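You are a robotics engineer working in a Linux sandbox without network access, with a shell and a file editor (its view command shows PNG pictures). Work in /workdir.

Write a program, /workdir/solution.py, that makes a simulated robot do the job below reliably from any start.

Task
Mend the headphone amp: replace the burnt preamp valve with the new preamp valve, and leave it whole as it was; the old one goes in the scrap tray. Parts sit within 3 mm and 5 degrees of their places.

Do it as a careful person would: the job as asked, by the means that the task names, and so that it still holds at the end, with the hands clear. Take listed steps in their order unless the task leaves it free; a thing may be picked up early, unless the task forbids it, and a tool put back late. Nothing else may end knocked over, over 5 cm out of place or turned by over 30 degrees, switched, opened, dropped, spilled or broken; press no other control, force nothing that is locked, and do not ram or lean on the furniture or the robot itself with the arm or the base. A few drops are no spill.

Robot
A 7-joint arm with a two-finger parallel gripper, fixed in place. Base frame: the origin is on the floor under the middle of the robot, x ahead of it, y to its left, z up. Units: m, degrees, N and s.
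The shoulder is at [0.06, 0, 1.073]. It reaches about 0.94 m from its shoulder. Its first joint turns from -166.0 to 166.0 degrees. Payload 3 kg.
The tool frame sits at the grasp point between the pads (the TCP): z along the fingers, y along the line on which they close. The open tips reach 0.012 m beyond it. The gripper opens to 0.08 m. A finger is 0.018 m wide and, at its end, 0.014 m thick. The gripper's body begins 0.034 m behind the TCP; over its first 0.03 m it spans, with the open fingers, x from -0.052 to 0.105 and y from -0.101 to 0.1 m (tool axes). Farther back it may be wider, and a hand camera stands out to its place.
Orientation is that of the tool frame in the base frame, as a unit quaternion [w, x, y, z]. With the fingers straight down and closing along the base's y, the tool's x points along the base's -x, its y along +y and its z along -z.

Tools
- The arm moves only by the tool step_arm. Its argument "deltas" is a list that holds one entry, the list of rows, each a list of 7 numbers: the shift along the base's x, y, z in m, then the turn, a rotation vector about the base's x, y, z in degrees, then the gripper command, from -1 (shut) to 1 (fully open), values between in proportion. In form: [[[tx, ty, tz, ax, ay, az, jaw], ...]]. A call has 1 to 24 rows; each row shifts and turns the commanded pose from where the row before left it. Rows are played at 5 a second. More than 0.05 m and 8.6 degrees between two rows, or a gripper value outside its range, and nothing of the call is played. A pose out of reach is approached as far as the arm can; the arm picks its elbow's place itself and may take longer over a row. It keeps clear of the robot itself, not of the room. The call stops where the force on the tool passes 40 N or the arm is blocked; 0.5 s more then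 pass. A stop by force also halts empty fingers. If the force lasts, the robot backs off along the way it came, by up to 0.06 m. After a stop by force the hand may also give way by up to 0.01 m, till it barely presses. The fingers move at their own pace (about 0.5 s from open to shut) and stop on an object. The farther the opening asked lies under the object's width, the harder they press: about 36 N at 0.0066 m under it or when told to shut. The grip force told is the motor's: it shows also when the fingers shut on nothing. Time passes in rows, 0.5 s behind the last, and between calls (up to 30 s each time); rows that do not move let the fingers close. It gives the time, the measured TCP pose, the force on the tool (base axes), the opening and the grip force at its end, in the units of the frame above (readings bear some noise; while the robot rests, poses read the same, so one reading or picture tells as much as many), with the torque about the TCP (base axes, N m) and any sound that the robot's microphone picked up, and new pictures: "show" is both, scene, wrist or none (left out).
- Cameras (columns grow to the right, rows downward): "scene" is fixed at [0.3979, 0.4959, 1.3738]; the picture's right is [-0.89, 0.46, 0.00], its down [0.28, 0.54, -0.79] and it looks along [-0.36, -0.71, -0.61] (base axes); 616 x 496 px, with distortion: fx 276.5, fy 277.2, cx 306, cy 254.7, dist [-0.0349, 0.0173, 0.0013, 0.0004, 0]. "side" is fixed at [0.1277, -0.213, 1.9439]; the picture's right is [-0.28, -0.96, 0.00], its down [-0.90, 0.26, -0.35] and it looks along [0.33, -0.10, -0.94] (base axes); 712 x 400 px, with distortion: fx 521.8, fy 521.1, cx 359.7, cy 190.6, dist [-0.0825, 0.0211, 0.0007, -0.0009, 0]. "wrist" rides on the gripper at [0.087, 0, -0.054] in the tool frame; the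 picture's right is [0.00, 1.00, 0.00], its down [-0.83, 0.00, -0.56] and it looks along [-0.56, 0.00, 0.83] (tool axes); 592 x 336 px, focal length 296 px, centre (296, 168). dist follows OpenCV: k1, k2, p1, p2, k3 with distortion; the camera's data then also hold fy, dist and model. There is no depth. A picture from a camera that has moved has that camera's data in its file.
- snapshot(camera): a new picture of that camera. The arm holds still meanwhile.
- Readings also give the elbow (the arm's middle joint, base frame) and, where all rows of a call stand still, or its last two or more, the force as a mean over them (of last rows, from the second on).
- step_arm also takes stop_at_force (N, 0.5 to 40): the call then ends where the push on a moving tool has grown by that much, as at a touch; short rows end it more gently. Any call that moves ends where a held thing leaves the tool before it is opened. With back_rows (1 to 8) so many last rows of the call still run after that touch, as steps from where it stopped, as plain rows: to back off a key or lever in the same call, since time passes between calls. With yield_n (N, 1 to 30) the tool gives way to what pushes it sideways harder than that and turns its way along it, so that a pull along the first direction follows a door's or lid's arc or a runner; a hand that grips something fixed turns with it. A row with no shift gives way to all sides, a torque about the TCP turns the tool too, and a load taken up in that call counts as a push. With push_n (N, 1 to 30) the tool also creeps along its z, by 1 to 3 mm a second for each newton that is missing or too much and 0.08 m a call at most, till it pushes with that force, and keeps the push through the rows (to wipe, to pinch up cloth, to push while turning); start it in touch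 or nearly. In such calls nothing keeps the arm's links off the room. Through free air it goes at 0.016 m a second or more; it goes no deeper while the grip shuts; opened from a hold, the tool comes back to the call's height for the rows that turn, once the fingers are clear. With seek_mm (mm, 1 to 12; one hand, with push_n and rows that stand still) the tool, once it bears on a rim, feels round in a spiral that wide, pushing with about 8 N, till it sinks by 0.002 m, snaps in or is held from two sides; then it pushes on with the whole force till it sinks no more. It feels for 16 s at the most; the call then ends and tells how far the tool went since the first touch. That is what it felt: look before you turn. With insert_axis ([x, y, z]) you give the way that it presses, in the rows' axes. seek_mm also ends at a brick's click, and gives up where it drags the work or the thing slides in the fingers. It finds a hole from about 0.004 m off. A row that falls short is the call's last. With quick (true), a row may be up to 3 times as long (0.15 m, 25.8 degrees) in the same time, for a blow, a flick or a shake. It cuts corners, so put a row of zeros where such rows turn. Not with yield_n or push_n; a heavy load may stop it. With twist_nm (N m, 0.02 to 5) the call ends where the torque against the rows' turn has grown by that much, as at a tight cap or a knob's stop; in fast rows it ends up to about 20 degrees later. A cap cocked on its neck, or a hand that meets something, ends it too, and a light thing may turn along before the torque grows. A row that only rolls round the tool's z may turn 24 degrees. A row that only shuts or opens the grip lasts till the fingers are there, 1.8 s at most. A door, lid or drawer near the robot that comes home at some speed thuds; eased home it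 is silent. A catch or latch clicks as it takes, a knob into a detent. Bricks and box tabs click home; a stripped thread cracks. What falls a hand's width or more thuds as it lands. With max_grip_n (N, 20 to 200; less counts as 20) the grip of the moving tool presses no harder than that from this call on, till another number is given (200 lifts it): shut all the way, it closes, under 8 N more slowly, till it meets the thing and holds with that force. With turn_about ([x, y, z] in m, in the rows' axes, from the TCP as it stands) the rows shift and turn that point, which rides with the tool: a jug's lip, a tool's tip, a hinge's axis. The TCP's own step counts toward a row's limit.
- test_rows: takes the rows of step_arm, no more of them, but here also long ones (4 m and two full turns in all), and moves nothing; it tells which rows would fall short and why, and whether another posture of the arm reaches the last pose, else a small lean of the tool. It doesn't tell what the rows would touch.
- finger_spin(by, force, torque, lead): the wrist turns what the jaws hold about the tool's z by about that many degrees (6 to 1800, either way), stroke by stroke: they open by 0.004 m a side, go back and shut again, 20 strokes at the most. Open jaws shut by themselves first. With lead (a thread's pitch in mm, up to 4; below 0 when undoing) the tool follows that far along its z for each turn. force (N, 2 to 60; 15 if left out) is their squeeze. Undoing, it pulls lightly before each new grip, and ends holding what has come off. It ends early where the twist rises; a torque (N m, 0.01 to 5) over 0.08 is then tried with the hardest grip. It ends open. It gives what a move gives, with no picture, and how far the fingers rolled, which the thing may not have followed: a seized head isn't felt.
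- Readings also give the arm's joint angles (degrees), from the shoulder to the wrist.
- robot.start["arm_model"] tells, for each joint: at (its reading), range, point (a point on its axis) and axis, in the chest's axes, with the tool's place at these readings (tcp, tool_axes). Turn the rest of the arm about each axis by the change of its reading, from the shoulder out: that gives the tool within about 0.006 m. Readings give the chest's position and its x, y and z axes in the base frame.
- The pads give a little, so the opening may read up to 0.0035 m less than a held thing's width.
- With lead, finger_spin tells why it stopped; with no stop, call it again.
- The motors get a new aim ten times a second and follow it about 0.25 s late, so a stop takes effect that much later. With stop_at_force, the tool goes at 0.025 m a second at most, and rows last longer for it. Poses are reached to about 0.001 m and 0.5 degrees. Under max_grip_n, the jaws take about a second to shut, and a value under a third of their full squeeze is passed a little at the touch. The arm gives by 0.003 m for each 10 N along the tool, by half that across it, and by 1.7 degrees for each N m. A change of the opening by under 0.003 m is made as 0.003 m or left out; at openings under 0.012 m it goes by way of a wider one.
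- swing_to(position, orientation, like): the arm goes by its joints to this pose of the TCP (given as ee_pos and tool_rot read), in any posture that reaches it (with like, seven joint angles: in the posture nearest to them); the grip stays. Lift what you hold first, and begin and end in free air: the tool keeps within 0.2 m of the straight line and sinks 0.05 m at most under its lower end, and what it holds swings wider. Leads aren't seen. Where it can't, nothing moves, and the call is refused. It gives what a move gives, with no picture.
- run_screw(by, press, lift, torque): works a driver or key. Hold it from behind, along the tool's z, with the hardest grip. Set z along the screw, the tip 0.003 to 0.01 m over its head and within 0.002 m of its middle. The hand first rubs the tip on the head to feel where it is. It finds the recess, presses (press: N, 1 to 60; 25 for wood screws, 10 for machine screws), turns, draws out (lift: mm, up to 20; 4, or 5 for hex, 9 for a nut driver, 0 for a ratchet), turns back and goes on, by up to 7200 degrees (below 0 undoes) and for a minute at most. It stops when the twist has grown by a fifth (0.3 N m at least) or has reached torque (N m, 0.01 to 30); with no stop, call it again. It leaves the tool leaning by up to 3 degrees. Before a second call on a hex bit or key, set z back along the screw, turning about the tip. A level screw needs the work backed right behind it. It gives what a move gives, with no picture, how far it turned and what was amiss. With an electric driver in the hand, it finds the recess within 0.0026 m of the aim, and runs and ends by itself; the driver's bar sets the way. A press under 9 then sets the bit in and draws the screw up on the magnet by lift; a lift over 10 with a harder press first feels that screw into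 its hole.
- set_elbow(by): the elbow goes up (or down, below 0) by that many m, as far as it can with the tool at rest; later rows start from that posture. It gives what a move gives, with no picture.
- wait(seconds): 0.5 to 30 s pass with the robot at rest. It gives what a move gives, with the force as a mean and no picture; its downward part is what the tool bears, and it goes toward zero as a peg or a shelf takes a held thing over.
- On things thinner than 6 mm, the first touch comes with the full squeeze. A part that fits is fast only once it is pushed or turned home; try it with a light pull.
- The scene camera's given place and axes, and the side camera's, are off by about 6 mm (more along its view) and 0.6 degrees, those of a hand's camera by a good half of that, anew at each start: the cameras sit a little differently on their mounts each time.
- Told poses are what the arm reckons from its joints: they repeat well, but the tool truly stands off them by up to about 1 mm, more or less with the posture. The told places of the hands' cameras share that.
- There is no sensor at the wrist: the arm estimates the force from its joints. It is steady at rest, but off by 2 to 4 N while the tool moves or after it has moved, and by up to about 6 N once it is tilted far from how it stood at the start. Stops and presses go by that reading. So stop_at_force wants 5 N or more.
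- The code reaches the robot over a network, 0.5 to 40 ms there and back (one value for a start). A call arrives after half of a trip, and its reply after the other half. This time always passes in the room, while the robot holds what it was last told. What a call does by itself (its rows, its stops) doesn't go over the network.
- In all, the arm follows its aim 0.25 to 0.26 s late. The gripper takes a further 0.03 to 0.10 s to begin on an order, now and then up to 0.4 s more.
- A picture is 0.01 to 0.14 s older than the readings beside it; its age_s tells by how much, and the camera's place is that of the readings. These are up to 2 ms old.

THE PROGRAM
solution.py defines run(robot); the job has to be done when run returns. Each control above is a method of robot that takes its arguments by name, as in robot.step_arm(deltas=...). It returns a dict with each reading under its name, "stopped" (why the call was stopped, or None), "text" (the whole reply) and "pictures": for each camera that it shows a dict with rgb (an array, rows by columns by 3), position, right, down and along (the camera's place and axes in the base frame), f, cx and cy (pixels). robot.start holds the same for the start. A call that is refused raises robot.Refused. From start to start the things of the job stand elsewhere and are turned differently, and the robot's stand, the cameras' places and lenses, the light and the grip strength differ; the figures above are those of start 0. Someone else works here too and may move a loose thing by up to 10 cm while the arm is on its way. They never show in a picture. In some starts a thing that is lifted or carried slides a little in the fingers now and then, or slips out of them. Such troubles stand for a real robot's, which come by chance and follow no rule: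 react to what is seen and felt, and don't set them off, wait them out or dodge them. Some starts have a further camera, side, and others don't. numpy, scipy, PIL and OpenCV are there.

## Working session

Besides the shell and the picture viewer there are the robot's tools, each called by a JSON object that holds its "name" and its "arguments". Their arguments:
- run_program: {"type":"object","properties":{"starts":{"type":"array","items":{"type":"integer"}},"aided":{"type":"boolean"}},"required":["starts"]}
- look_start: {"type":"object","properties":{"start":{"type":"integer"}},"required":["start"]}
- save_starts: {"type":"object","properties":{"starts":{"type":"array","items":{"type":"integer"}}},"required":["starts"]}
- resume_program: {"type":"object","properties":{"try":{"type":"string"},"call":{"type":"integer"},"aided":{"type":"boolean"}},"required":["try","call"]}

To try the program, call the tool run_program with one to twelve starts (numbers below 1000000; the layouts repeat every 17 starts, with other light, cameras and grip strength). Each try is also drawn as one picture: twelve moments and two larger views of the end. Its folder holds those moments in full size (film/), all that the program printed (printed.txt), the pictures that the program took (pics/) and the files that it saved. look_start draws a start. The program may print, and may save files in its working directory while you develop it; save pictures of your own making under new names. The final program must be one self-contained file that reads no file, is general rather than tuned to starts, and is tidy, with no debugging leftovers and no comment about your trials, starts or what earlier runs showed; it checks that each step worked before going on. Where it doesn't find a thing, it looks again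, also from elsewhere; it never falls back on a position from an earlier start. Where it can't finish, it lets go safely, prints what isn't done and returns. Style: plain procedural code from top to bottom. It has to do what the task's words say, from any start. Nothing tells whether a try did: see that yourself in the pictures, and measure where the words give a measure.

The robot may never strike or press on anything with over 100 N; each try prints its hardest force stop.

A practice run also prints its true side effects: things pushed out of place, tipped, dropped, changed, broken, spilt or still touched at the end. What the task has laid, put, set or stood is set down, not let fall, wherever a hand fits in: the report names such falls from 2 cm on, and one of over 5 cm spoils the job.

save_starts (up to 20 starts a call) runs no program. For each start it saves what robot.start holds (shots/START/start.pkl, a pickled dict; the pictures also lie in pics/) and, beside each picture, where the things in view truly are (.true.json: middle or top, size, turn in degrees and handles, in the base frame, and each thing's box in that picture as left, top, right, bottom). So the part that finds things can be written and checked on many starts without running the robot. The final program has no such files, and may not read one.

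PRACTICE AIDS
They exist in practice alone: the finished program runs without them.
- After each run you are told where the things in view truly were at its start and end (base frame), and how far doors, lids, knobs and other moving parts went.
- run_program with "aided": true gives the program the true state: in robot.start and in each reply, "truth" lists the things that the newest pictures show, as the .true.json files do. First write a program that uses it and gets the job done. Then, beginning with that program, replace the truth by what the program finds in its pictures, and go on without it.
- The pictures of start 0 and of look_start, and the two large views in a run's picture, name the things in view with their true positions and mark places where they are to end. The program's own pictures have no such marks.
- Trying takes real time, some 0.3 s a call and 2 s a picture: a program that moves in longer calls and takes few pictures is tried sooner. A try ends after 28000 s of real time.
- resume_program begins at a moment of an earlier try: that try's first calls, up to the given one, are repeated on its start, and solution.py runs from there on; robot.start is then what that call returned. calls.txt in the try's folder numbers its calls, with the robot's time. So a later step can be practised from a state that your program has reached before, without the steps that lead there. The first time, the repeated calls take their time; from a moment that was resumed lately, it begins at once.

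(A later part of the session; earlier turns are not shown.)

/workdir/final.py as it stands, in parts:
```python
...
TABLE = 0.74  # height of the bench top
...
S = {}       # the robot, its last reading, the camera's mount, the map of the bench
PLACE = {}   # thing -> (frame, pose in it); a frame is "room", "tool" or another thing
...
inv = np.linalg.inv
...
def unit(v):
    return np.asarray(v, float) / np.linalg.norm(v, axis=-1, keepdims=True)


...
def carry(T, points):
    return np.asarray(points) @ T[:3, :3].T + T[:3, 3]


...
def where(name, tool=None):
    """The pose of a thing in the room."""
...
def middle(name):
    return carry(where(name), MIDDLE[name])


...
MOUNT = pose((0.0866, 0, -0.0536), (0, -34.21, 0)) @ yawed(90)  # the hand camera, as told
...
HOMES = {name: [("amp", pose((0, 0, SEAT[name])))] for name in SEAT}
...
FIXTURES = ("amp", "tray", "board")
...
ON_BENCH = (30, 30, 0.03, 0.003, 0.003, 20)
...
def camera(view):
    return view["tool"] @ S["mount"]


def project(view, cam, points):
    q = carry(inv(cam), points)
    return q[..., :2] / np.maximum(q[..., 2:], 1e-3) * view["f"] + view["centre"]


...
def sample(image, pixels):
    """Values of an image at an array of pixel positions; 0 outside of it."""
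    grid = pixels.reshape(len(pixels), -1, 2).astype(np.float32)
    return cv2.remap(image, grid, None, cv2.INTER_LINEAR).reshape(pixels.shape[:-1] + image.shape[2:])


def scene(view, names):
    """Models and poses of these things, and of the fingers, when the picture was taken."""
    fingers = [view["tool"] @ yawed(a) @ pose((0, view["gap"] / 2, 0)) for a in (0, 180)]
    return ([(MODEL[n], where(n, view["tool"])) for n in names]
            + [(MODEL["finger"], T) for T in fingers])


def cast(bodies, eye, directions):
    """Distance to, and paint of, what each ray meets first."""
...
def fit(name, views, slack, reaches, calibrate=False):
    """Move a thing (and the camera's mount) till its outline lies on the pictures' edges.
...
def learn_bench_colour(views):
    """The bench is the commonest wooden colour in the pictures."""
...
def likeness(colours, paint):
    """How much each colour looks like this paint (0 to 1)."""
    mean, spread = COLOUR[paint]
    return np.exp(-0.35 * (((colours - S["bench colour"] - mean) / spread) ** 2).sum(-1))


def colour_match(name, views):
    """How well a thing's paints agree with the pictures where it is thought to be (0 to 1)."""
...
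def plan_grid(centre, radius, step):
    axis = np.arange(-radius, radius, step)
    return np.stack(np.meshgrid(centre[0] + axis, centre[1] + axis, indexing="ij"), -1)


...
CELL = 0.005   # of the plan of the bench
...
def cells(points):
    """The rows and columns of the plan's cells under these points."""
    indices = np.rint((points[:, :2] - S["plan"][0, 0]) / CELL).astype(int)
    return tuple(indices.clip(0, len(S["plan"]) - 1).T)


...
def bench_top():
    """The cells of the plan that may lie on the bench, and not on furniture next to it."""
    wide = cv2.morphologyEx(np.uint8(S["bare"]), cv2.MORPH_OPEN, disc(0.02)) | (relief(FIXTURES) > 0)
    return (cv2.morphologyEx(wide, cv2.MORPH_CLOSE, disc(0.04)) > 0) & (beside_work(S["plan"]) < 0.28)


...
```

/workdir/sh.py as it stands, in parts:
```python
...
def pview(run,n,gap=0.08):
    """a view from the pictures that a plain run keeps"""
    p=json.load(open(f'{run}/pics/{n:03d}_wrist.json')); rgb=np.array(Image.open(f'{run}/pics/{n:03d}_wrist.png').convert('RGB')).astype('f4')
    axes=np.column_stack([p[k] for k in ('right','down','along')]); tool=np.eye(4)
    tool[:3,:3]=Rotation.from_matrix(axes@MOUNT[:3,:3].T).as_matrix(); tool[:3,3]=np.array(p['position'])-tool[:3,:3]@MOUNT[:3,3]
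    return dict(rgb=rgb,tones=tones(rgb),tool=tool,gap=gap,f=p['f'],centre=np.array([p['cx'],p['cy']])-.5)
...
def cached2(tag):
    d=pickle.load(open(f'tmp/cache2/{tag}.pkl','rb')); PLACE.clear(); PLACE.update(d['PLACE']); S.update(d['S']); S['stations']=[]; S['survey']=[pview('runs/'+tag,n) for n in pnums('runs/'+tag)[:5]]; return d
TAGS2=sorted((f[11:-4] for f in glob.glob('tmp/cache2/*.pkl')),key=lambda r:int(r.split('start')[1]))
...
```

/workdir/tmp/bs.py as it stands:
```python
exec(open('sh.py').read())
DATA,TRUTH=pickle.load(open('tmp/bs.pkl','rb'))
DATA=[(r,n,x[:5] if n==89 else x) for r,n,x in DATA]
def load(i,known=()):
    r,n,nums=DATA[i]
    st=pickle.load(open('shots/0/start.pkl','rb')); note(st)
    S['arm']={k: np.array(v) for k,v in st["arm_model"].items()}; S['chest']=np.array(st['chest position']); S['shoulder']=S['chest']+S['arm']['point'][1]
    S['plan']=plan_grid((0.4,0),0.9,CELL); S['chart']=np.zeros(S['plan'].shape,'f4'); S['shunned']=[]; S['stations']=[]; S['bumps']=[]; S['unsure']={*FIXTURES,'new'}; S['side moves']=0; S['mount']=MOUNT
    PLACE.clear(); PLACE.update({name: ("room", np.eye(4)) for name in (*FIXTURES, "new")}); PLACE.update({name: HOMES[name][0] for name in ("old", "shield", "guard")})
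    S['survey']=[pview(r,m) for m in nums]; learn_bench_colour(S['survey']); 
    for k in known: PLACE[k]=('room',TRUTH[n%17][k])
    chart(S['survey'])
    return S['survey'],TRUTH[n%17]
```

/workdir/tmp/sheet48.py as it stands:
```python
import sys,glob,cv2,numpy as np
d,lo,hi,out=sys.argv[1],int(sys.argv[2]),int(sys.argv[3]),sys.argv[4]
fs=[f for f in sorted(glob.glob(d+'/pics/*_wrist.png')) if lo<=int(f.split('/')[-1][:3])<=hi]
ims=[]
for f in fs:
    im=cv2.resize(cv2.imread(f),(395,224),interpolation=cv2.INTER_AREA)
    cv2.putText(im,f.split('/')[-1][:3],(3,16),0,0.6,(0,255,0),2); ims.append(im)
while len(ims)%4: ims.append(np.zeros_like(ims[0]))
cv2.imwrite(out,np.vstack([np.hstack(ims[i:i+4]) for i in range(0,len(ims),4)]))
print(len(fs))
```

```bash
cd /workdir && cat > tmp/scan.py <<'EOF'
exec(open('tmp/bs.py').read())
rows={}
def stats(folder,n):
    v=pview(folder,0); tr=TRUTH[n%17]; S['mount']=MOUNT; S['tool']=v['tool']
    PLACE.clear(); PLACE.update({k:('room',T) for k,T in tr.items()}); PLACE.update({name: HOMES[name][0] for name in ("old", "shield", "guard")})
    learn_bench_colour([v]); b=S['bench colour']
    g=v['rgb'].mean(2); m=likeness(v['tones'],'table')>.6
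    noise=np.median(np.abs(g-cv2.medianBlur(g,3))[m]**2)**.5/g[m].mean()*100; noise=np.abs(g-cv2.blur(g,(3,3)))[m].mean()/g[m].mean()*100
    f=cv2.GaussianBlur(g,(0,0),.5)[230:]; c=cv2.GaussianBlur(g,(0,0),2.5)[230:]
    grad=lambda a:np.percentile(np.hypot(*np.gradient(a)),99.7)
    out=dict(bright=b[0],rg=b[1],gb=b[2],noise=noise,sharp=grad(f)/grad(c),clip=(v['rgb'].max(2)>250).mean())
    for k in FIXTURES:
        u=project(v,camera(v),middle(k)); seen=(u>20).all() and u[0]<572 and u[1]<250
        if seen: fit(k,[v],ON_BENCH,(14,9,5,2))
        out['col '+k]=colour_match(k,[v]) if seen else np.nan
    cam=camera(v); pts=np.c_[plan_grid((middle('amp')+middle('board'))/2,.2,.01).reshape(-1,2),np.full(1600,TABLE)]
    u=project(v,cam,pts); ok=((u>3)&(u<[588,332])).all(1)&np.isinf(cast(scene(v,PLACE),cam[:3,3],unit(pts-cam[:3,3]))[0])
    out['bench']=likeness(sample(v['tones'],u[ok]),'table').mean() if ok.sum()>300 else np.nan
    return out
for n in range(200,360): rows[n]=stats(f'shots/{n}',n)
old={n:stats(r,n) for r,n,_ in DATA[:94]}
for k in rows[200]:
    a=sorted((r[k],n) for n,r in rows.items() if np.isfinite(r[k])); o=[r[k] for r in old.values() if np.isfinite(r[k])]
    print(f'{k:9s} run so far {min(o):.2f}..{max(o):.2f} | low',*[f'{n}:{x:.2f}' for x,n in a[:4]],'| high',*[f'{n}:{x:.2f}' for x,n in a[-3:]])
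pickle.dump(rows,open('tmp/scan.pkl','wb'))
EOF
OMP_NUM_THREADS=1 python tmp/scan.py
```

```text
bright    run so far 4.40..5.12 | low 247:4.26 257:4.31 301:4.32 220:4.39 | high 336:5.00 340:5.03 268:5.06
rg        run so far 0.24..0.41 | low 278:0.21 303:0.23 323:0.23 275:0.23 | high 217:0.38 246:0.38 220:0.39
gb        run so far 0.39..0.54 | low 261:0.34 284:0.34 237:0.35 303:0.37 | high 320:0.52 220:0.55 327:0.55
noise     run so far 0.62..2.32 | low 299:0.50 278:0.56 221:0.59 295:0.61 | high 247:2.56 284:2.68 301:3.12
sharp     run so far 2.13..4.29 | low 295:2.14 330:2.16 223:2.25 319:2.26 | high 231:4.15 315:4.38 308:4.63
clip      run so far 0.00..0.20 | low 200:0.00 202:0.00 204:0.00 208:0.00 | high 323:0.06 300:0.06 284:0.07
col amp   run so far 0.25..0.69 | low 250:0.23 325:0.27 240:0.30 278:0.31 | high 260:0.65 248:0.69 216:0.70
col tray  run so far 0.56..0.84 | low 285:0.51 209:0.53 300:0.54 321:0.57 | high 227:0.81 343:0.82 258:0.83
col board run so far 0.47..0.86 | low 337:0.38 275:0.50 244:0.52 278:0.54 | high 279:0.85 242:0.85 232:0.86
bench     run so far 0.49..0.94 | low 301:0.29 257:0.33 284:0.36 337:0.46 | high 246:0.93 270:0.93 202:0.95
```

```bash
cd /workdir && python - <<'EOF'
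import cv2,numpy as np
ns=[247,257,301,284,278,250,325,337,285,261,220,295]
ims=[]
for n in ns:
    im=cv2.resize(cv2.imread(f'shots/{n}/pics/000_wrist.png'),(395,224),interpolation=cv2.INTER_AREA); cv2.putText(im,str(n),(3,16),0,.6,(0,255,0),2); ims.append(im)
cv2.imwrite('tmp/m.png',np.vstack([np.hstack(ims[i:i+4]) for i in range(0,12,4)]))
EOF
cmp final.py solution.py; cp final.py final_v7.py
```

```text
(no output)
```

View /workdir/tmp/m.png

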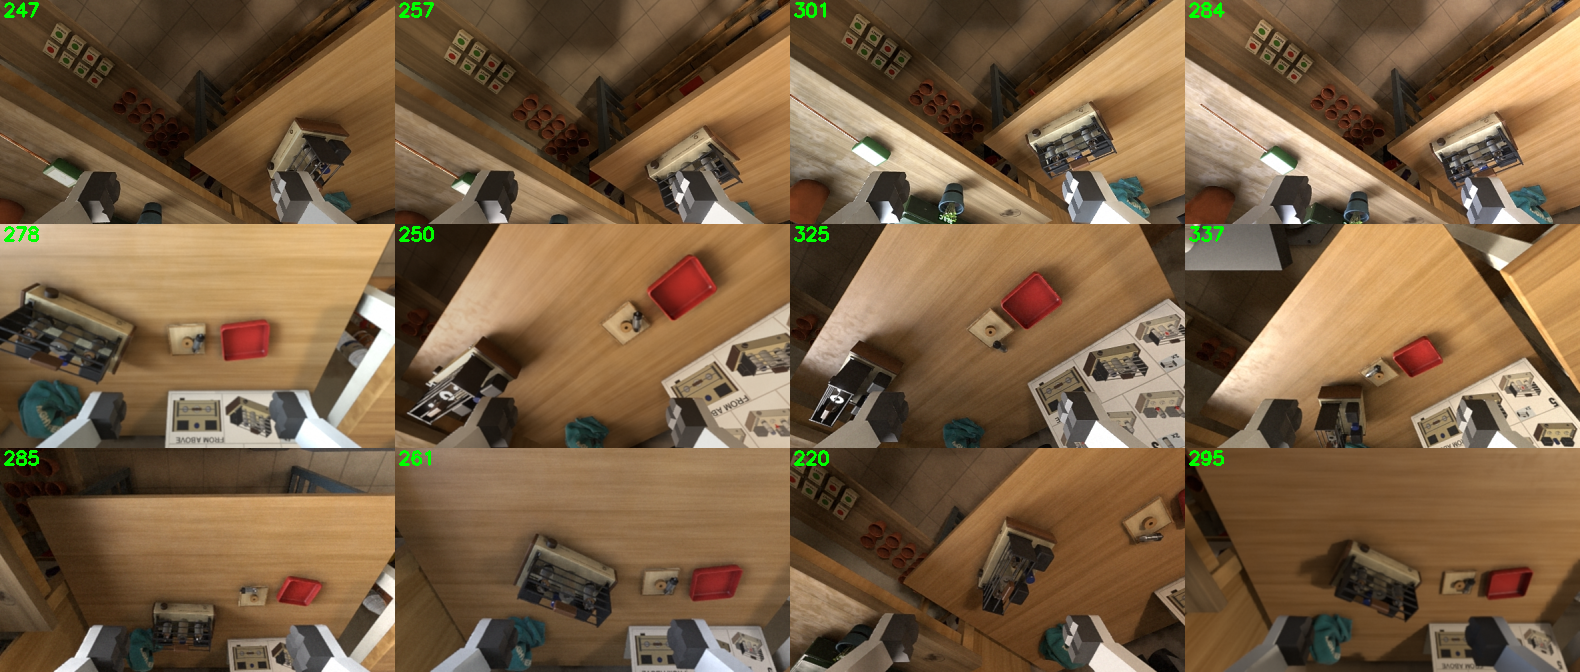

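{"name": "run_program", "arguments": {"starts": [247,301,284,278,250,325,337,285,261,220,295,257]}}

```text
start 247: the program ran to its end; ended at 648 s after 334 calls; force stops 0; side effects: none; picture: runs/049_start247/film.png
truly, at the start (base frame, m): headphone amp middle [0.74, -0.006, 0.786], turned -11.0 degrees; valve shield middle [0.737, -0.026, 0.823], turned -11.0 degrees; valve guard middle [0.737, -0.026, 0.845], turned -11.0 degrees; power valve middle [0.686, -0.016, 0.829], turned -11.0 degrees; power valve middle [0.788, -0.035, 0.829], turned -11.0 degrees; new preamp valve middle [0.581, 0.34, 0.756], turned 132.0 degrees; scrap tray inside top [0.505, 0.424, 0.744], turned -35.0 degrees
truly, at the end (base frame, m): headphone amp middle [0.74, -0.006, 0.786], turned -11.0 degrees; valve shield middle [0.737, -0.025, 0.823], turned -13.0 degrees; valve guard middle [0.736, -0.026, 0.845], turned -10.0 degrees; power valve middle [0.686, -0.016, 0.829], turned -11.0 degrees; power valve middle [0.788, -0.035, 0.829], turned -11.0 degrees; new preamp valve middle [0.737, -0.026, 0.821], turned -132.0 degrees; burnt preamp valve middle [0.504, 0.426, 0.754], turned 59.0 degrees; scrap tray inside top [0.505, 0.424, 0.744], turned -35.0 degrees; cress seedling middle [0.863, -0.439, 0.913], turned 125.0 degrees
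truly, parts that move: kitchen scale tare button slides from 0 (shut) to 2 (open) mm: -0 at the start, -0 to -0 on the way, -0 at the end; heated propagator lamp switch turns from 0 (shut) to 48 (open) degrees: -0 at the start, -0 to -0 on the way, -0 at the end; heated propagator warmth selector turns from 0 (shut) to 150 (open) degrees: 0 at the start, 0 to 0 on the way, 0 at the end
Setback: the valve guard slipped out of the fingers.
The amp is mended.

start 301: the program ran to its end; ended at 655 s after 336 calls; force stops 0; side effects: none; picture: runs/049_start301/film.png
truly, at the start (base frame, m): headphone amp middle [0.738, -0.027, 0.786], turned -54.0 degrees; valve shield middle [0.721, -0.039, 0.823], turned -54.0 degrees; valve guard middle [0.721, -0.039, 0.845], turned -54.0 degrees; power valve middle [0.691, 0.003, 0.829], turned -54.0 degrees; power valve middle [0.752, -0.081, 0.829], turned -54.0 degrees; new preamp valve middle [0.579, 0.404, 0.758], turned 93.0 degrees; scrap tray inside top [0.502, 0.488, 0.744], turned -45.0 degrees
truly, at the end (base frame, m): headphone amp middle [0.738, -0.027, 0.786], turned -54.0 degrees; valve shield middle [0.722, -0.039, 0.823], turned 3.0 degrees; valve guard middle [0.722, -0.039, 0.845], turned -54.0 degrees; power valve middle [0.691, 0.003, 0.829], turned -54.0 degrees; power valve middle [0.752, -0.081, 0.829], turned -54.0 degrees; new preamp valve middle [0.722, -0.039, 0.821], turned 171.0 degrees; burnt preamp valve middle [0.503, 0.49, 0.754], turned -134.0 degrees; scrap tray inside top [0.502, 0.488, 0.744], turned -45.0 degrees; cress seedling middle [0.863, -0.368, 0.913], turned 125.0 degrees; heated propagator warmth selector middle [1.076, -0.298, 0.894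], turned to 0.0 degrees (shut 0.0, open 150.0); heated propagator lamp switch middle [1.127, -0.236, 0.885], turned to -0.0 degrees (shut 0.0, open 48.0)
truly, parts that move: kitchen scale tare button slides from 0 (shut) to 2 (open) mm: -0 at the start, -0 to -0 on the way, -0 at the end; heated propagator warmth selector turns from 0 (shut) to 150 (open) degrees: 0 at the start, 0 to 0 on the way, 0 at the end; heated propagator lamp switch turns from 0 (shut) to 48 (open) degrees: -0 at the start, -0 to -0 on the way, -0 at the end
Setback: the valve shield slipped out of the fingers.
The amp is mended.

start 284: the program ran to its end; ended at 1710 s after 958 calls; force stops 0; side effects: headamp burnt broken; headamp burnt was dropped, not set down; picture: runs/049_start284/film.png
truly, at the start (base frame, m): headphone amp middle [0.738, -0.027, 0.786], turned -54.0 degrees; valve shield middle [0.721, -0.039, 0.823], turned -54.0 degrees; valve guard middle [0.721, -0.039, 0.845], turned -54.0 degrees; power valve middle [0.691, 0.003, 0.829], turned -54.0 degrees; power valve middle [0.752, -0.081, 0.829], turned -54.0 degrees; new preamp valve middle [0.579, 0.404, 0.758], turned 93.0 degrees; scrap tray inside top [0.502, 0.488, 0.744], turned -45.0 degrees
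truly, at the end (base frame, m): headphone amp middle [0.738, -0.027, 0.786], turned -54.0 degrees; valve shield middle [0.542, 0.162, 0.773], turned -22.0 degrees; valve guard middle [0.694, 0.241, 0.795], turned -30.0 degrees; power valve middle [0.691, 0.003, 0.829], turned -54.0 degrees; power valve middle [0.752, -0.081, 0.829], turned -54.0 degrees; new preamp valve middle [0.596, 0.379, 0.78], turned -151.0 degrees; scrap tray inside top [0.502, 0.488, 0.744], turned -45.0 degrees; cress seedling middle [0.863, -0.368, 0.913], turned 125.0 degrees
truly, parts that move: kitchen scale tare button slides from 0 (shut) to 2 (open) mm: -0 at the start, -0 to -0 on the way, -0 at the end; heated propagator warmth selector turns from 0 (shut) to 150 (open) degrees: 0 at the start, 0 to 0 on the way, 0 at the end; heated propagator lamp switch turns from 0 (shut) to 48 (open) degrees: -0 at the start, -0 to -0 on the way, -0 at the end
Setback: the valve shield slipped out of the fingers.
Setback: the burnt valve slipped out of the fingers.
Setback: the burnt valve is not to be found.
Setback: the burnt valve is not to be found.
Setback: the burnt valve is not to be found.
Setback: the burnt valve is not to be found.
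Setback: the burnt valve is not to be found.
Setback: the burnt valve is not to be found.
Not done: the burnt valve is not in its place at the scrap tray.
Not done: the new valve is not in its place at the amp.
Not done: the valve shield is not in its place at the amp.
Not done: the valve guard is not in its place at the amp.

start 278: the program ran to its end; ended at 572 s after 303 calls; force stops 0; side effects: none; picture: runs/049_start278/film.png
truly, at the start (base frame, m): headphone amp middle [0.582, -0.383, 0.786], turned -119.0 degrees; valve shield middle [0.564, -0.373, 0.823], turned -119.0 degrees; valve guard middle [0.564, -0.373, 0.845], turned -119.0 degrees; power valve middle [0.589, -0.328, 0.829], turned -119.0 degrees; power valve middle [0.538, -0.419, 0.829], turned -119.0 degrees; new preamp valve middle [0.625, -0.117, 0.756], turned 72.0 degrees; scrap tray inside top [0.619, -0.004, 0.744], turned -82.0 degrees; valve board middle [0.624, -0.143, 0.749], turned -88.0 degrees; scrap tray middle [0.619, -0.004, 0.752], turned -82.0 degrees
truly, at the end (base frame, m): headphone amp middle [0.582, -0.383, 0.786], turned -119.0 degrees; valve shield middle [0.563, -0.373, 0.823], turned -120.0 degrees; valve guard middle [0.564, -0.373, 0.845], turned -119.0 degrees; power valve middle [0.589, -0.328, 0.829], turned -119.0 degrees; power valve middle [0.538, -0.419, 0.829], turned -119.0 degrees; new preamp valve middle [0.564, -0.373, 0.821], turned 143.0 degrees; burnt preamp valve middle [0.622, 0.005, 0.754], turned -160.0 degrees; scrap tray inside top [0.619, -0.004, 0.744], turned -82.0 degrees; valve board middle [0.624, -0.143, 0.749], turned -88.0 degrees; jacket middle [1.002, -0.367, 1.23], turned -85.0 degrees
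truly, parts that move: kitchen scale tare button slides from 0 (shut) to 2 (open) mm: -0 at the start, -0 to -0 on the way, -0 at the end; toaster browning dial turns from 0 (shut) to 250 (open) degrees: 100 at the start, 100 to 100 on the way, 100 at the end; toaster lever slides from 0 (shut) to 76 (open) mm: -0 at the start, -0 to -0 on the way, -0 at the end
The amp is mended.

start 250: the program ran to its end; ended at 594 s after 308 calls; force stops 0; side effects: none; picture: runs/049_start250/film.png
truly, at the start (base frame, m): headphone amp middle [0.738, -0.027, 0.786], turned -54.0 degrees; valve shield middle [0.721, -0.039, 0.823], turned -54.0 degrees; valve guard middle [0.721, -0.039, 0.845], turned -54.0 degrees; power valve middle [0.691, 0.003, 0.829], turned -54.0 degrees; power valve middle [0.752, -0.081, 0.829], turned -54.0 degrees; new preamp valve middle [0.579, 0.404, 0.758], turned 93.0 degrees; scrap tray inside top [0.502, 0.488, 0.744], turned -45.0 degrees; valve board middle [0.595, 0.38, 0.749], turned -47.0 degrees; scrap tray middle [0.502, 0.488, 0.752], turned -45.0 degrees
truly, at the end (base frame, m): headphone amp middle [0.738, -0.027, 0.786], turned -54.0 degrees; valve shield middle [0.721, -0.04, 0.823], turned -57.0 degrees; valve guard middle [0.722, -0.039, 0.845], turned -54.0 degrees; power valve middle [0.691, 0.003, 0.829], turned -54.0 degrees; power valve middle [0.752, -0.081, 0.829], turned -54.0 degrees; new preamp valve middle [0.722, -0.039, 0.821], turned 171.0 degrees; burnt preamp valve middle [0.503, 0.496, 0.754], turned -132.0 degrees; scrap tray inside top [0.502, 0.488, 0.744], turned -45.0 degrees; cress seedling middle [0.863, -0.368, 0.913], turned 125.0 degrees; heated propagator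 warmth selector middle [1.076, -0.298, 0.894], turned to 0.0 degrees (shut 0.0, open 150.0); heated propagator lamp switch middle [1.127, -0.236, 0.885], turned to -0.0 degrees (shut 0.0, open 48.0)
truly, parts that move: kitchen scale tare button slides from 0 (shut) to 2 (open) mm: -0 at the start, -0 to -0 on the way, -0 at the end; heated propagator warmth selector turns from 0 (shut) to 150 (open) degrees: 0 at the start, 0 to 0 on the way, 0 at the end; heated propagator lamp switch turns from 0 (shut) to 48 (open) degrees: -0 at the start, -0 to -0 on the way, -0 at the end
The amp is mended.

start 325: the program ran to its end; ended at 594 s after 308 calls; force stops 0; side effects: none; picture: runs/049_start325/film.png
truly, at the start (base frame, m): headphone amp middle [0.693, 0.039, 0.786], turned -40.0 degrees; valve shield middle [0.68, 0.023, 0.823], turned -40.0 degrees; valve guard middle [0.68, 0.023, 0.845], turned -40.0 degrees; power valve middle [0.639, 0.057, 0.829], turned -40.0 degrees; power valve middle [0.72, -0.01, 0.829], turned -40.0 degrees; new preamp valve middle [0.588, 0.445, 0.756], turned 125.0 degrees; scrap tray inside top [0.457, 0.511, 0.744], turned -45.0 degrees; scrap tray middle [0.457, 0.511, 0.752], turned -45.0 degrees; valve board middle [0.539, 0.417, 0.749], turned -45.0 degrees
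truly, at the end (base frame, m): headphone amp middle [0.693, 0.039, 0.786], turned -40.0 degrees; valve shield middle [0.68, 0.024, 0.823], turned -42.0 degrees; valve guard middle [0.68, 0.023, 0.845], turned -39.0 degrees; power valve middle [0.639, 0.057, 0.829], turned -40.0 degrees; power valve middle [0.72, -0.01, 0.829], turned -40.0 degrees; new preamp valve middle [0.68, 0.023, 0.821], turned 169.0 degrees; burnt preamp valve middle [0.45, 0.515, 0.754], turned 45.0 degrees; scrap tray inside top [0.457, 0.511, 0.744], turned -45.0 degrees; cress seedling middle [0.827, -0.333, 0.913], turned 125.0 degrees
truly, parts that move: heated propagator lamp switch turns from 0 (shut) to 48 (open) degrees: -0 at the start, -0 to -0 on the way, -0 at the end; heated propagator warmth selector turns from 0 (shut) to 150 (open) degrees: 0 at the start, 0 to 0 on the way, 0 at the end; kitchen scale tare button slides from 0 (shut) to 2 (open) mm: -0 at the start, -0 to -0 on the way, -0 at the end
The amp is mended.

start 337: the program ran to its end; ended at 677 s after 356 calls; force stops 0; side effects: none; picture: runs/049_start337/film.png
truly, at the start (base frame, m): headphone amp middle [0.636, 0.301, 0.786], turned 1.0 degrees; valve shield middle [0.637, 0.28, 0.823], turned 1.0 degrees; valve guard middle [0.637, 0.28, 0.845], turned 1.0 degrees; power valve middle [0.585, 0.279, 0.829], turned 1.0 degrees; power valve middle [0.689, 0.281, 0.829], turned 1.0 degrees; new preamp valve middle [0.453, 0.408, 0.756], turned 46.0 degrees; scrap tray inside top [0.403, 0.536, 0.744], turned -54.0 degrees; kitchen scale tare button middle [0.07, 0.77, 0.899], slid to -0.0 (shut 0.0, open 0.002)
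truly, at the end (base frame, m): headphone amp middle [0.636, 0.301, 0.786], turned 1.0 degrees; valve shield middle [0.637, 0.281, 0.823], turned -2.0 degrees; valve guard middle [0.637, 0.281, 0.845], turned 1.0 degrees; power valve middle [0.585, 0.279, 0.829], turned 1.0 degrees; power valve middle [0.689, 0.281, 0.829], turned 1.0 degrees; new preamp valve middle [0.637, 0.28, 0.821], turned -82.0 degrees; burnt preamp valve middle [0.399, 0.539, 0.754], turned 49.0 degrees; scrap tray inside top [0.403, 0.535, 0.744], turned -54.0 degrees; valve board middle [0.474, 0.425, 0.749], turned -50.0 degrees; jacket middle [0.933, 0.555, 1.23], turned -40.0 degrees; teal band t-shirt middle [0.979, 0.313, 0.772], its own corners (two of the hem, then the upper outer ends) [[0.926, 0.253, 0.741], [0.971, 0.31, 0.741], [1.083, 0.278, 0.741], [0.885, 0.328, 0.741]], the middle of its top edge [1.054, 0.356, 0.745], 21% lying open
truly, parts that move: kitchen scale tare button slides from 0 (shut) to 2 (open) mm: -0 at the start, -0 to -0 on the way, -0 at the end
Setback: the valve guard is not where it was.
The amp is mended.

start 285: the program ran to its end; ended at 515 s after 279 calls; force stops 0; side effects: none; picture: runs/049_start285/film.png
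truly, at the start (base frame, m): headphone amp middle [0.684, -0.434, 0.786], turned -94.0 degrees; valve shield middle [0.664, -0.432, 0.823], turned -94.0 degrees; valve guard middle [0.664, -0.432, 0.845], turned -94.0 degrees; power valve middle [0.667, -0.381, 0.829], turned -94.0 degrees; power valve middle [0.661, -0.484, 0.829], turned -94.0 degrees; new preamp valve middle [0.552, -0.22, 0.759], turned -178.0 degrees; burnt preamp valve middle [0.664, -0.432, 0.821], turned -94.0 degrees; scrap tray inside top [0.564, -0.057, 0.744], turned -102.0 degrees
truly, at the end (base frame, m): headphone amp middle [0.684, -0.434, 0.786], turned -94.0 degrees; valve shield middle [0.665, -0.432, 0.823], turned -97.0 degrees; valve guard middle [0.664, -0.433, 0.845], turned -94.0 degrees; power valve middle [0.667, -0.381, 0.829], turned -94.0 degrees; power valve middle [0.661, -0.484, 0.829], turned -94.0 degrees; new preamp valve middle [0.664, -0.433, 0.821], turned 117.0 degrees; burnt preamp valve middle [0.561, -0.058, 0.754], turned -165.0 degrees; scrap tray inside top [0.564, -0.057, 0.744], turned -102.0 degrees; jacket middle [1.002, -0.417, 1.23], turned -85.0 degrees; valve board middle [0.595, -0.196, 0.749], turned -89.0 degrees; teal band t-shirt middle [0.863, -0.621, 0.772], its own corners (two of the hem, then the upper outer ends) [[0.784, -0.625, 0.741], [0.856, -0.617, 0.741], [0.912, -0.719, 0.741], [0.808, -0.544, 0.741]], the middle of its top edge [0.947, -0.643, 0.745], 21% lying open
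truly, parts that move: kitchen scale tare button slides from 0 (shut) to 2 (open) mm: -0 at the start, -0 to -0 on the way, -0 at the end; toaster browning dial turns from 0 (shut) to 250 (open) degrees: 100 at the start, 100 to 100 on the way, 100 at the end; toaster lever slides from 0 (shut) to 76 (open) mm: -0 at the start, -0 to -0 on the way, -0 at the end; toaster cancel button slides from 0 (shut) to 2 (open) mm: -0 at the start, -0 to -0 on the way, -0 at the end
Setback: the valve guard slipped out of the fingers.
The amp is mended.

start 261: the program ran to its end; ended at 531 s after 296 calls; force stops 0; side effects: none; picture: runs/049_start261/film.png
truly, at the start (base frame, m): headphone amp middle [0.582, -0.383, 0.786], turned -119.0 degrees; valve shield middle [0.564, -0.373, 0.823], turned -119.0 degrees; valve guard middle [0.564, -0.373, 0.845], turned -119.0 degrees; power valve middle [0.589, -0.328, 0.829], turned -119.0 degrees; power valve middle [0.538, -0.419, 0.829], turned -119.0 degrees; new preamp valve middle [0.625, -0.117, 0.756], turned 72.0 degrees; scrap tray inside top [0.619, -0.004, 0.744], turned -82.0 degrees
truly, at the end (base frame, m): headphone amp middle [0.582, -0.383, 0.786], turned -119.0 degrees; valve shield middle [0.563, -0.374, 0.823], turned -120.0 degrees; valve guard middle [0.563, -0.373, 0.845], turned -119.0 degrees; power valve middle [0.589, -0.328, 0.829], turned -119.0 degrees; power valve middle [0.538, -0.419, 0.829], turned -119.0 degrees; new preamp valve middle [0.564, -0.373, 0.821], turned -96.0 degrees; burnt preamp valve middle [0.617, -0.004, 0.754], turned 168.0 degrees; scrap tray inside top [0.619, -0.004, 0.744], turned -82.0 degrees; valve board middle [0.624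, -0.143, 0.749], turned -87.0 degrees; jacket middle [1.002, -0.367, 1.23], turned -85.0 degrees
truly, parts that move: kitchen scale tare button slides from 0 (shut) to 2 (open) mm: -0 at the start, -0 to -0 on the way, -0 at the end; toaster browning dial turns from 0 (shut) to 250 (open) degrees: 100 at the start, 100 to 100 on the way, 100 at the end; toaster cancel button slides from 0 (shut) to 2 (open) mm: -0 at the start, -0 to -0 on the way, -0 at the end; toaster lever slides from 0 (shut) to 76 (open) mm: -0 at the start, -0 to -0 on the way, -0 at the end
The amp is mended.

start 220: the program ran to its end; ended at 570 s after 304 calls; force stops 0; side effects: none; picture: runs/049_start220/film.png
truly, at the start (base frame, m): headphone amp middle [0.76, 0.048, 0.786], turned -21.0 degrees; valve shield middle [0.752, 0.029, 0.823], turned -21.0 degrees; valve guard middle [0.752, 0.029, 0.845], turned -21.0 degrees; power valve middle [0.704, 0.047, 0.829], turned -21.0 degrees; power valve middle [0.801, 0.01, 0.829], turned -21.0 degrees; new preamp valve middle [0.689, 0.396, 0.758], turned 12.0 degrees; scrap tray inside top [0.585, 0.492, 0.744], turned -51.0 degrees
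truly, at the end (base frame, m): headphone amp middle [0.76, 0.048, 0.786], turned -21.0 degrees; valve shield middle [0.753, 0.029, 0.823], turned -21.0 degrees; valve guard middle [0.753, 0.029, 0.845], turned -21.0 degrees; power valve middle [0.704, 0.047, 0.829], turned -21.0 degrees; power valve middle [0.801, 0.01, 0.829], turned -21.0 degrees; new preamp valve middle [0.753, 0.029, 0.821], turned 144.0 degrees; burnt preamp valve middle [0.585, 0.495, 0.754], turned 43.0 degrees; scrap tray inside top [0.585, 0.492, 0.744], turned -51.0 degrees; cress seedling middle [0.933, -0.368, 0.913], turned 125.0 degrees
truly, parts that move: kitchen scale tare button slides from 0 (shut) to 2 (open) mm: -0 at the start, -0 to -0 on the way, -0 at the end
The amp is mended.

start 295: the program ran to its end; ended at 582 s after 301 calls; force stops 0; side effects: none; picture: runs/049_start295/film.png
truly, at the start (base frame, m): headphone amp middle [0.582, -0.383, 0.786], turned -119.0 degrees; valve shield middle [0.564, -0.373, 0.823], turned -119.0 degrees; valve guard middle [0.564, -0.373, 0.845], turned -119.0 degrees; power valve middle [0.589, -0.328, 0.829], turned -119.0 degrees; power valve middle [0.538, -0.419, 0.829], turned -119.0 degrees; new preamp valve middle [0.625, -0.117, 0.756], turned 72.0 degrees; scrap tray inside top [0.619, -0.004, 0.744], turned -82.0 degrees
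truly, at the end (base frame, m): headphone amp middle [0.582, -0.383, 0.786], turned -119.0 degrees; valve shield middle [0.564, -0.373, 0.823], turned -122.0 degrees; valve guard middle [0.564, -0.373, 0.845], turned -119.0 degrees; power valve middle [0.589, -0.328, 0.829], turned -119.0 degrees; power valve middle [0.538, -0.419, 0.829], turned -119.0 degrees; new preamp valve middle [0.564, -0.372, 0.821], turned 144.0 degrees; burnt preamp valve middle [0.621, -0.001, 0.754], turned 169.0 degrees; scrap tray inside top [0.619, -0.004, 0.744], turned -82.0 degrees; valve board middle [0.624, -0.143, 0.749], turned -87.0 degrees; jacket middle [1.002, -0.367, 1.23], turned -85.0 degrees
truly, parts that move: kitchen scale tare button slides from 0 (shut) to 2 (open) mm: -0 at the start, -0 to -0 on the way, -0 at the end; toaster browning dial turns from 0 (shut) to 250 (open) degrees: 100 at the start, 100 to 100 on the way, 100 at the end; toaster lever slides from 0 (shut) to 76 (open) mm: -0 at the start, -0 to -0 on the way, -0 at the end
The amp is mended.

start 257: the program ran to its end; ended at 574 s after 306 calls; force stops 0; side effects: none; picture: runs/049_start257/film.png
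truly, at the start (base frame, m): headphone amp middle [0.693, 0.039, 0.786], turned -40.0 degrees; valve shield middle [0.68, 0.023, 0.823], turned -40.0 degrees; valve guard middle [0.68, 0.023, 0.845], turned -40.0 degrees; power valve middle [0.639, 0.057, 0.829], turned -40.0 degrees; power valve middle [0.72, -0.01, 0.829], turned -40.0 degrees; new preamp valve middle [0.588, 0.445, 0.756], turned 125.0 degrees; scrap tray inside top [0.457, 0.511, 0.744], turned -45.0 degrees
truly, at the end (base frame, m): headphone amp middle [0.693, 0.039, 0.786], turned -40.0 degrees; valve shield middle [0.679, 0.024, 0.823], turned -39.0 degrees; valve guard middle [0.68, 0.023, 0.845], turned -40.0 degrees; power valve middle [0.639, 0.057, 0.829], turned -40.0 degrees; power valve middle [0.72, -0.01, 0.829], turned -40.0 degrees; new preamp valve middle [0.68, 0.023, 0.821], turned 156.0 degrees; burnt preamp valve middle [0.456, 0.512, 0.754], turned 60.0 degrees; scrap tray inside top [0.457, 0.512, 0.744], turned -46.0 degrees; cress seedling middle [0.827, -0.333, 0.913], turned 125.0 degrees
truly, parts that move: heated propagator lamp switch turns from 0 (shut) to 48 (open) degrees: -0 at the start, -0 to -0 on the way, -0 at the end; heated propagator warmth selector turns from 0 (shut) to 150 (open) degrees: 0 at the start, 0 to 0 on the way, 0 at the end
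The amp is mended.
```

```bash
cd /workdir && python - <<'EOF'
import cv2,numpy as np,glob
d='runs/049_start284'
fs=sorted(glob.glob(d+'/pics/*_wrist.png')); nums=[int(f.split('/')[-1][:3]) for f in fs]; print(nums[:70])
EOF
OMP_NUM_THREADS=1 python tmp/sheet48.py runs/049_start284 160 275 tmp/m.png; ls runs/049_start284/film
```

```text
[0, 3, 7, 11, 14, 18, 22, 26, 30, 34, 39, 44, 49, 54, 59, 63, 68, 72, 77, 82, 88, 98, 100, 100, 100, 101, 101, 102, 109, 114, 119, 125, 135, 150, 155, 159, 165, 176, 189, 202, 206, 211, 216, 228, 232, 237, 241, 244, 247, 251, 254, 257, 260, 264, 268, 271, 275, 280, 283, 286, 289, 293, 297, 301, 304, 307, 310, 314, 317, 320]
21
00_0s.png
01_65s.png
02_104s.png
03_175s.png
04_293s.png
05_408s.png
06_624s.png
07_815s.png
08_1004s.png
09_1240s.png
10_1450s.png
11_1710s.png
```

View /workdir/tmp/m.png

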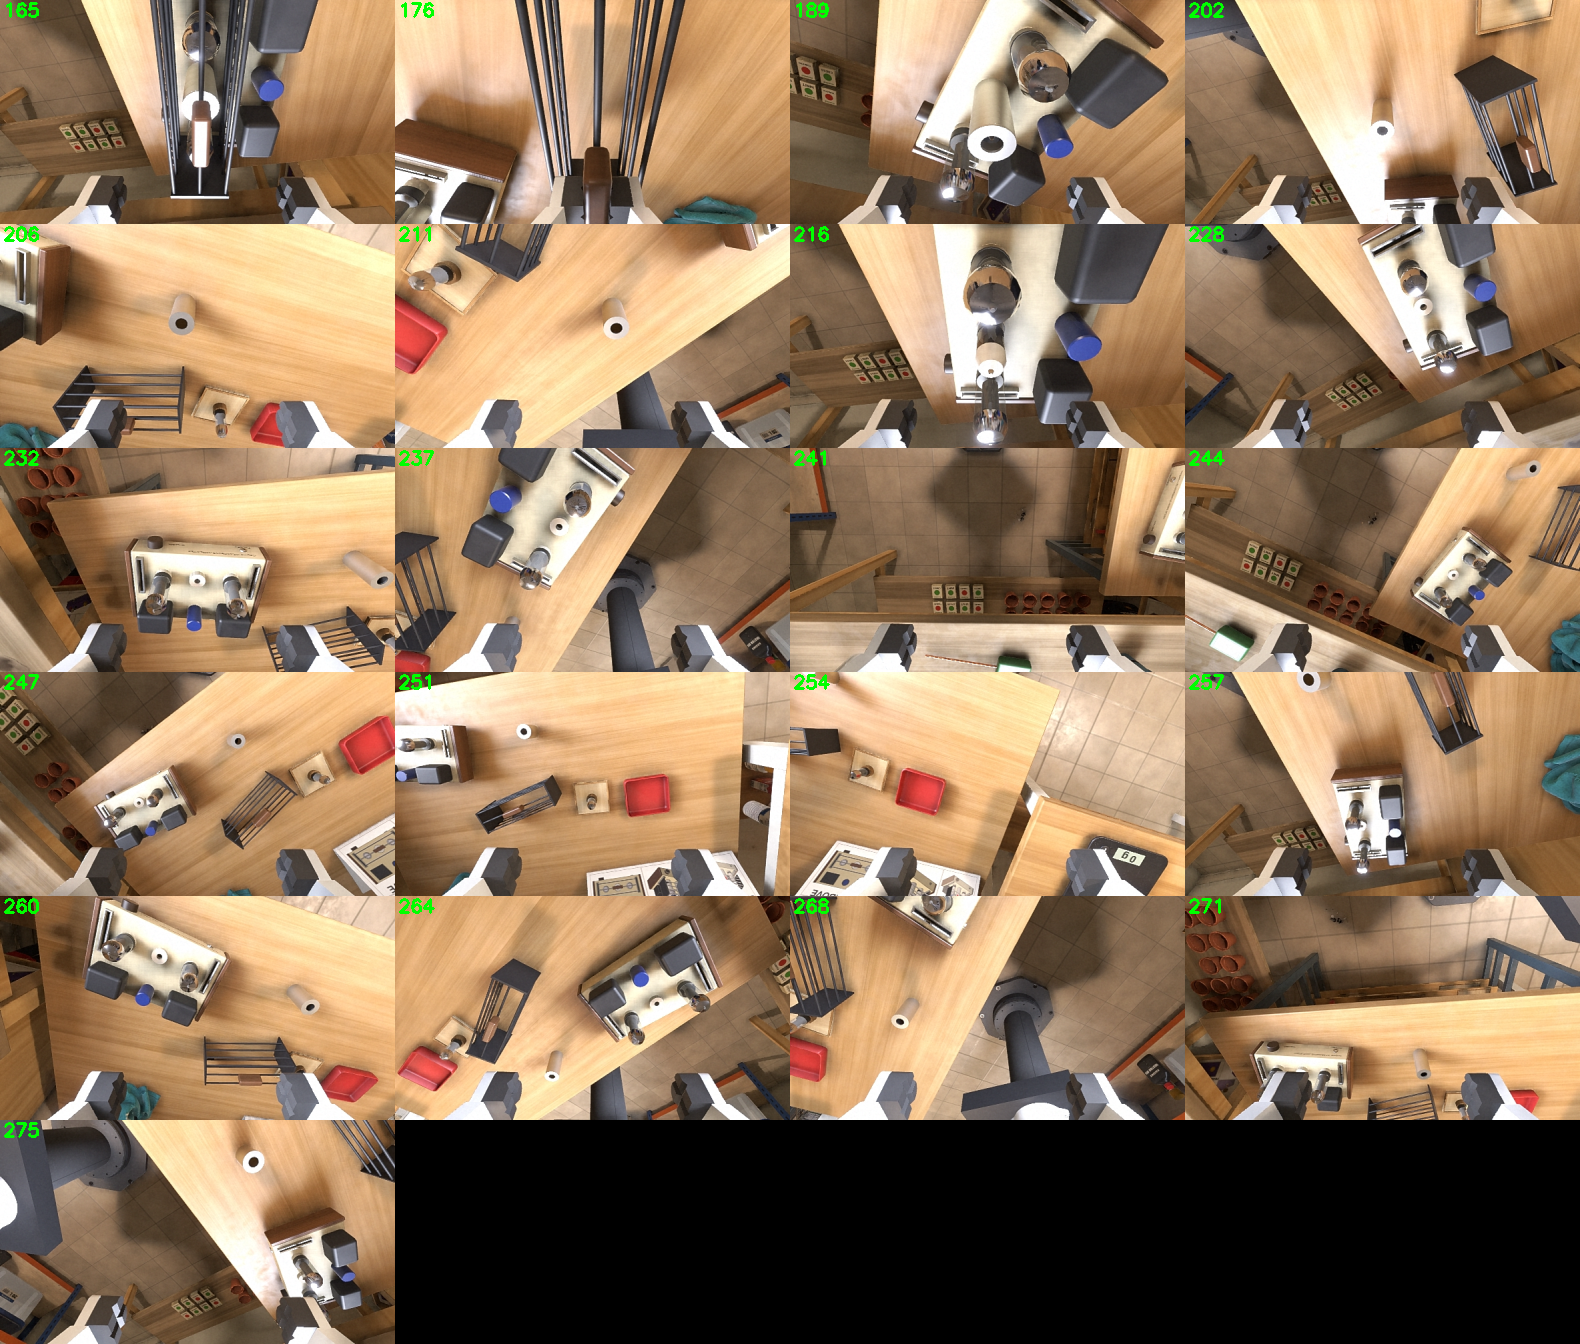

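```bash
cd /workdir && cat > tmp/o37.py <<'EOF'
exec(open('sh.py').read())
cached2([t for t in TAGS2 if t.endswith('80')][0])
def aim(run,ns):
    A=np.zeros((3,3)); b=np.zeros(3)
    for n in ns:
        p=json.load(open(f'{run}/pics/{n:03d}_wrist.json')); d=np.array(p['along']); M=np.eye(3)-np.outer(d,d); A+=M; b+=M@np.array(p['position'])
    return np.linalg.solve(A,b)
room=cv2.distanceTransform(np.uint8(bench_top()),cv2.DIST_L2,5)*CELL
p=aim('runs/049_start284',(228,232,237)); print(p,carry(inv(where('amp')),p)*1000,room[cells(p[None])])
EOF
OMP_NUM_THREADS=1 python tmp/o37.py; sed -n 180,200p runs/049_start284/calls.txt | tr '\n' ';'; cat tmp/when.py | head -30
```

```text
[ 0.68 -0.07  0.84] [  0.46 -56.57  95.7 ] [0.09]
180 378.7 s step_arm;181 380.5 s step_arm;182 381.4 s step_arm;183 383.7 s step_arm;184 384.4 s step_arm;185 385.1 s step_arm;186 387.6 s step_arm;187 389.1 s step_arm;188 390.3 s step_arm;189 392.0 s step_arm;190 393.6 s step_arm;191 394.9 s swing_to;192 395.9 s step_arm;193 396.8 s step_arm;194 397.7 s step_arm;195 401.2 s swing_to;196 402.3 s step_arm;197 403.2 s step_arm;198 404.1 s step_arm;199 407.6 s swing_to;200 408.5 s step_arm;exec(open('sh.py').read())
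for s,early,late in ((69,304,313),(70,307,317),(71,263,277)):
    run=f'runs/030_start{s}'; pstart(run,('amp',))
    v=pview(run,late); T=v['tool']@inv(hold(.107)); T=pose((*T[:2,3],TABLE))@yawed(heading(T[:3,0]))
    out=[]
    for n in (early,late):
        PLACE['guard']=('room',T); w=pview(run,n); sc=agreement('guard',[w],ON_BENCH)
        out.append(f"pic {n}: agreement at set-down place {sc:.2f}, fit moved {np.linalg.norm((where('guard')-T)[:2,3])*1000:.1f} mm, hand z {w['tool'][2,3]:.3f}")
    print(s,*out,sep='\n   ')
```

```bash
cd /workdir && cmp solution.py final_v7.py && echo same_as_v7 && wc -l solution.py && python3 -m py_compile solution.py && echo compiles && echo "--- file access / aid use / leftovers:" && grep -nE "open\(|pickle|imwrite|imread|np\.load|np\.save|truth|TODO|debug|start [0-9]|trial" solution.py; echo "--- imports:"; grep -nE "^(import|from) " solution.py; echo "--- long lines:"; awk 'length>104' solution.py | wc -l; sed -n 1,30p solution.py
```

```text
same_as_v7
1638 solution.py
compiles
--- file access / aid use / leftovers:
--- imports:
10:import functools
11:import itertools
12:import operator
14:import cv2
15:import numpy as np
16:from scipy.spatial import ConvexHull
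17:from scipy.spatial.transform import Rotation
--- long lines:
0
"""Mend the headphone amp: swap the burnt preamp valve for the new one.

The new valve is first stood up in the holder on its board, so that it can be taken from
above. Then guard and shield are set aside, the burnt valve is laid in the scrap tray, and
new valve, shield and guard go onto the amp. Everything is found with the hand camera, by
matching simple solid models of the parts to colours and edges. Each step is checked by
sight or touch; if a thing has slipped or been moved, it is found again and the next step
is chosen from where everything then is.
"""
import functools
import itertools
import operator

import cv2
import numpy as np
from scipy.spatial import ConvexHull
from scipy.spatial.transform import Rotation

TABLE = 0.74  # height of the bench top
UP = np.array([0.0, 0.0, 1.0])

S = {}       # the robot, its last reading, the camera's mount, the map of the bench
PLACE = {}   # thing -> (frame, pose in it); a frame is "room", "tool" or another thing


class Trouble(Exception):
    """A step did not go as planned; the job is taken up again from a fresh look."""


# ---------------------------------------------------------------- poses (4 x 4, metres)
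```

```bash
cd /workdir && ls; ls -d */ | head -30; find . -maxdepth 3 -name printed.txt -newer final_v7.py | sort | tail -20
```

```text
__pycache__
brief.py
build.sh
dev.py
dims.py
dims2.py
exp_drop.py
final.py
final_v1.py
final_v2.py
final_v3.py
final_v4.py
final_v5.py
final_v6.py
final_v7.py
lib0.py
lib1.py
mont.py
off.py
ortho.py
ov.py
pics
rect.py
runs
sh.py
shots
solution.py
src
src_bak12
src_bak15
src_bak18
src_bak20
src_bak25
src_bak27
src_bak31
src_bak33
src_bak34
src_bak35
start0
summ.py
t1.py
t10.py
t11.py
t12.py
t13.py
t14.py
t15.py
t16.py
t17.py
t18.py
t19.py
t2.py
t20.py
t21.py
t22.py
t23.py
t3.py
t4.py
t5.py
t6.py
t7.py
t8.py
t9.py
tmp
vis0.py
__pycache__/
pics/
runs/
shots/
src/
src_bak12/
src_bak15/
src_bak18/
src_bak20/
src_bak25/
src_bak27/
src_bak31/
src_bak33/
src_bak34/
src_bak35/
start0/
tmp/
./runs/049_start220/printed.txt
./runs/049_start247/printed.txt
./runs/049_start250/printed.txt
./runs/049_start257/printed.txt
./runs/049_start261/printed.txt
./runs/049_start278/printed.txt
./runs/049_start284/printed.txt
./runs/049_start285/printed.txt
./runs/049_start295/printed.txt
./runs/049_start301/printed.txt
./runs/049_start325/printed.txt
./runs/049_start337/printed.txt
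```

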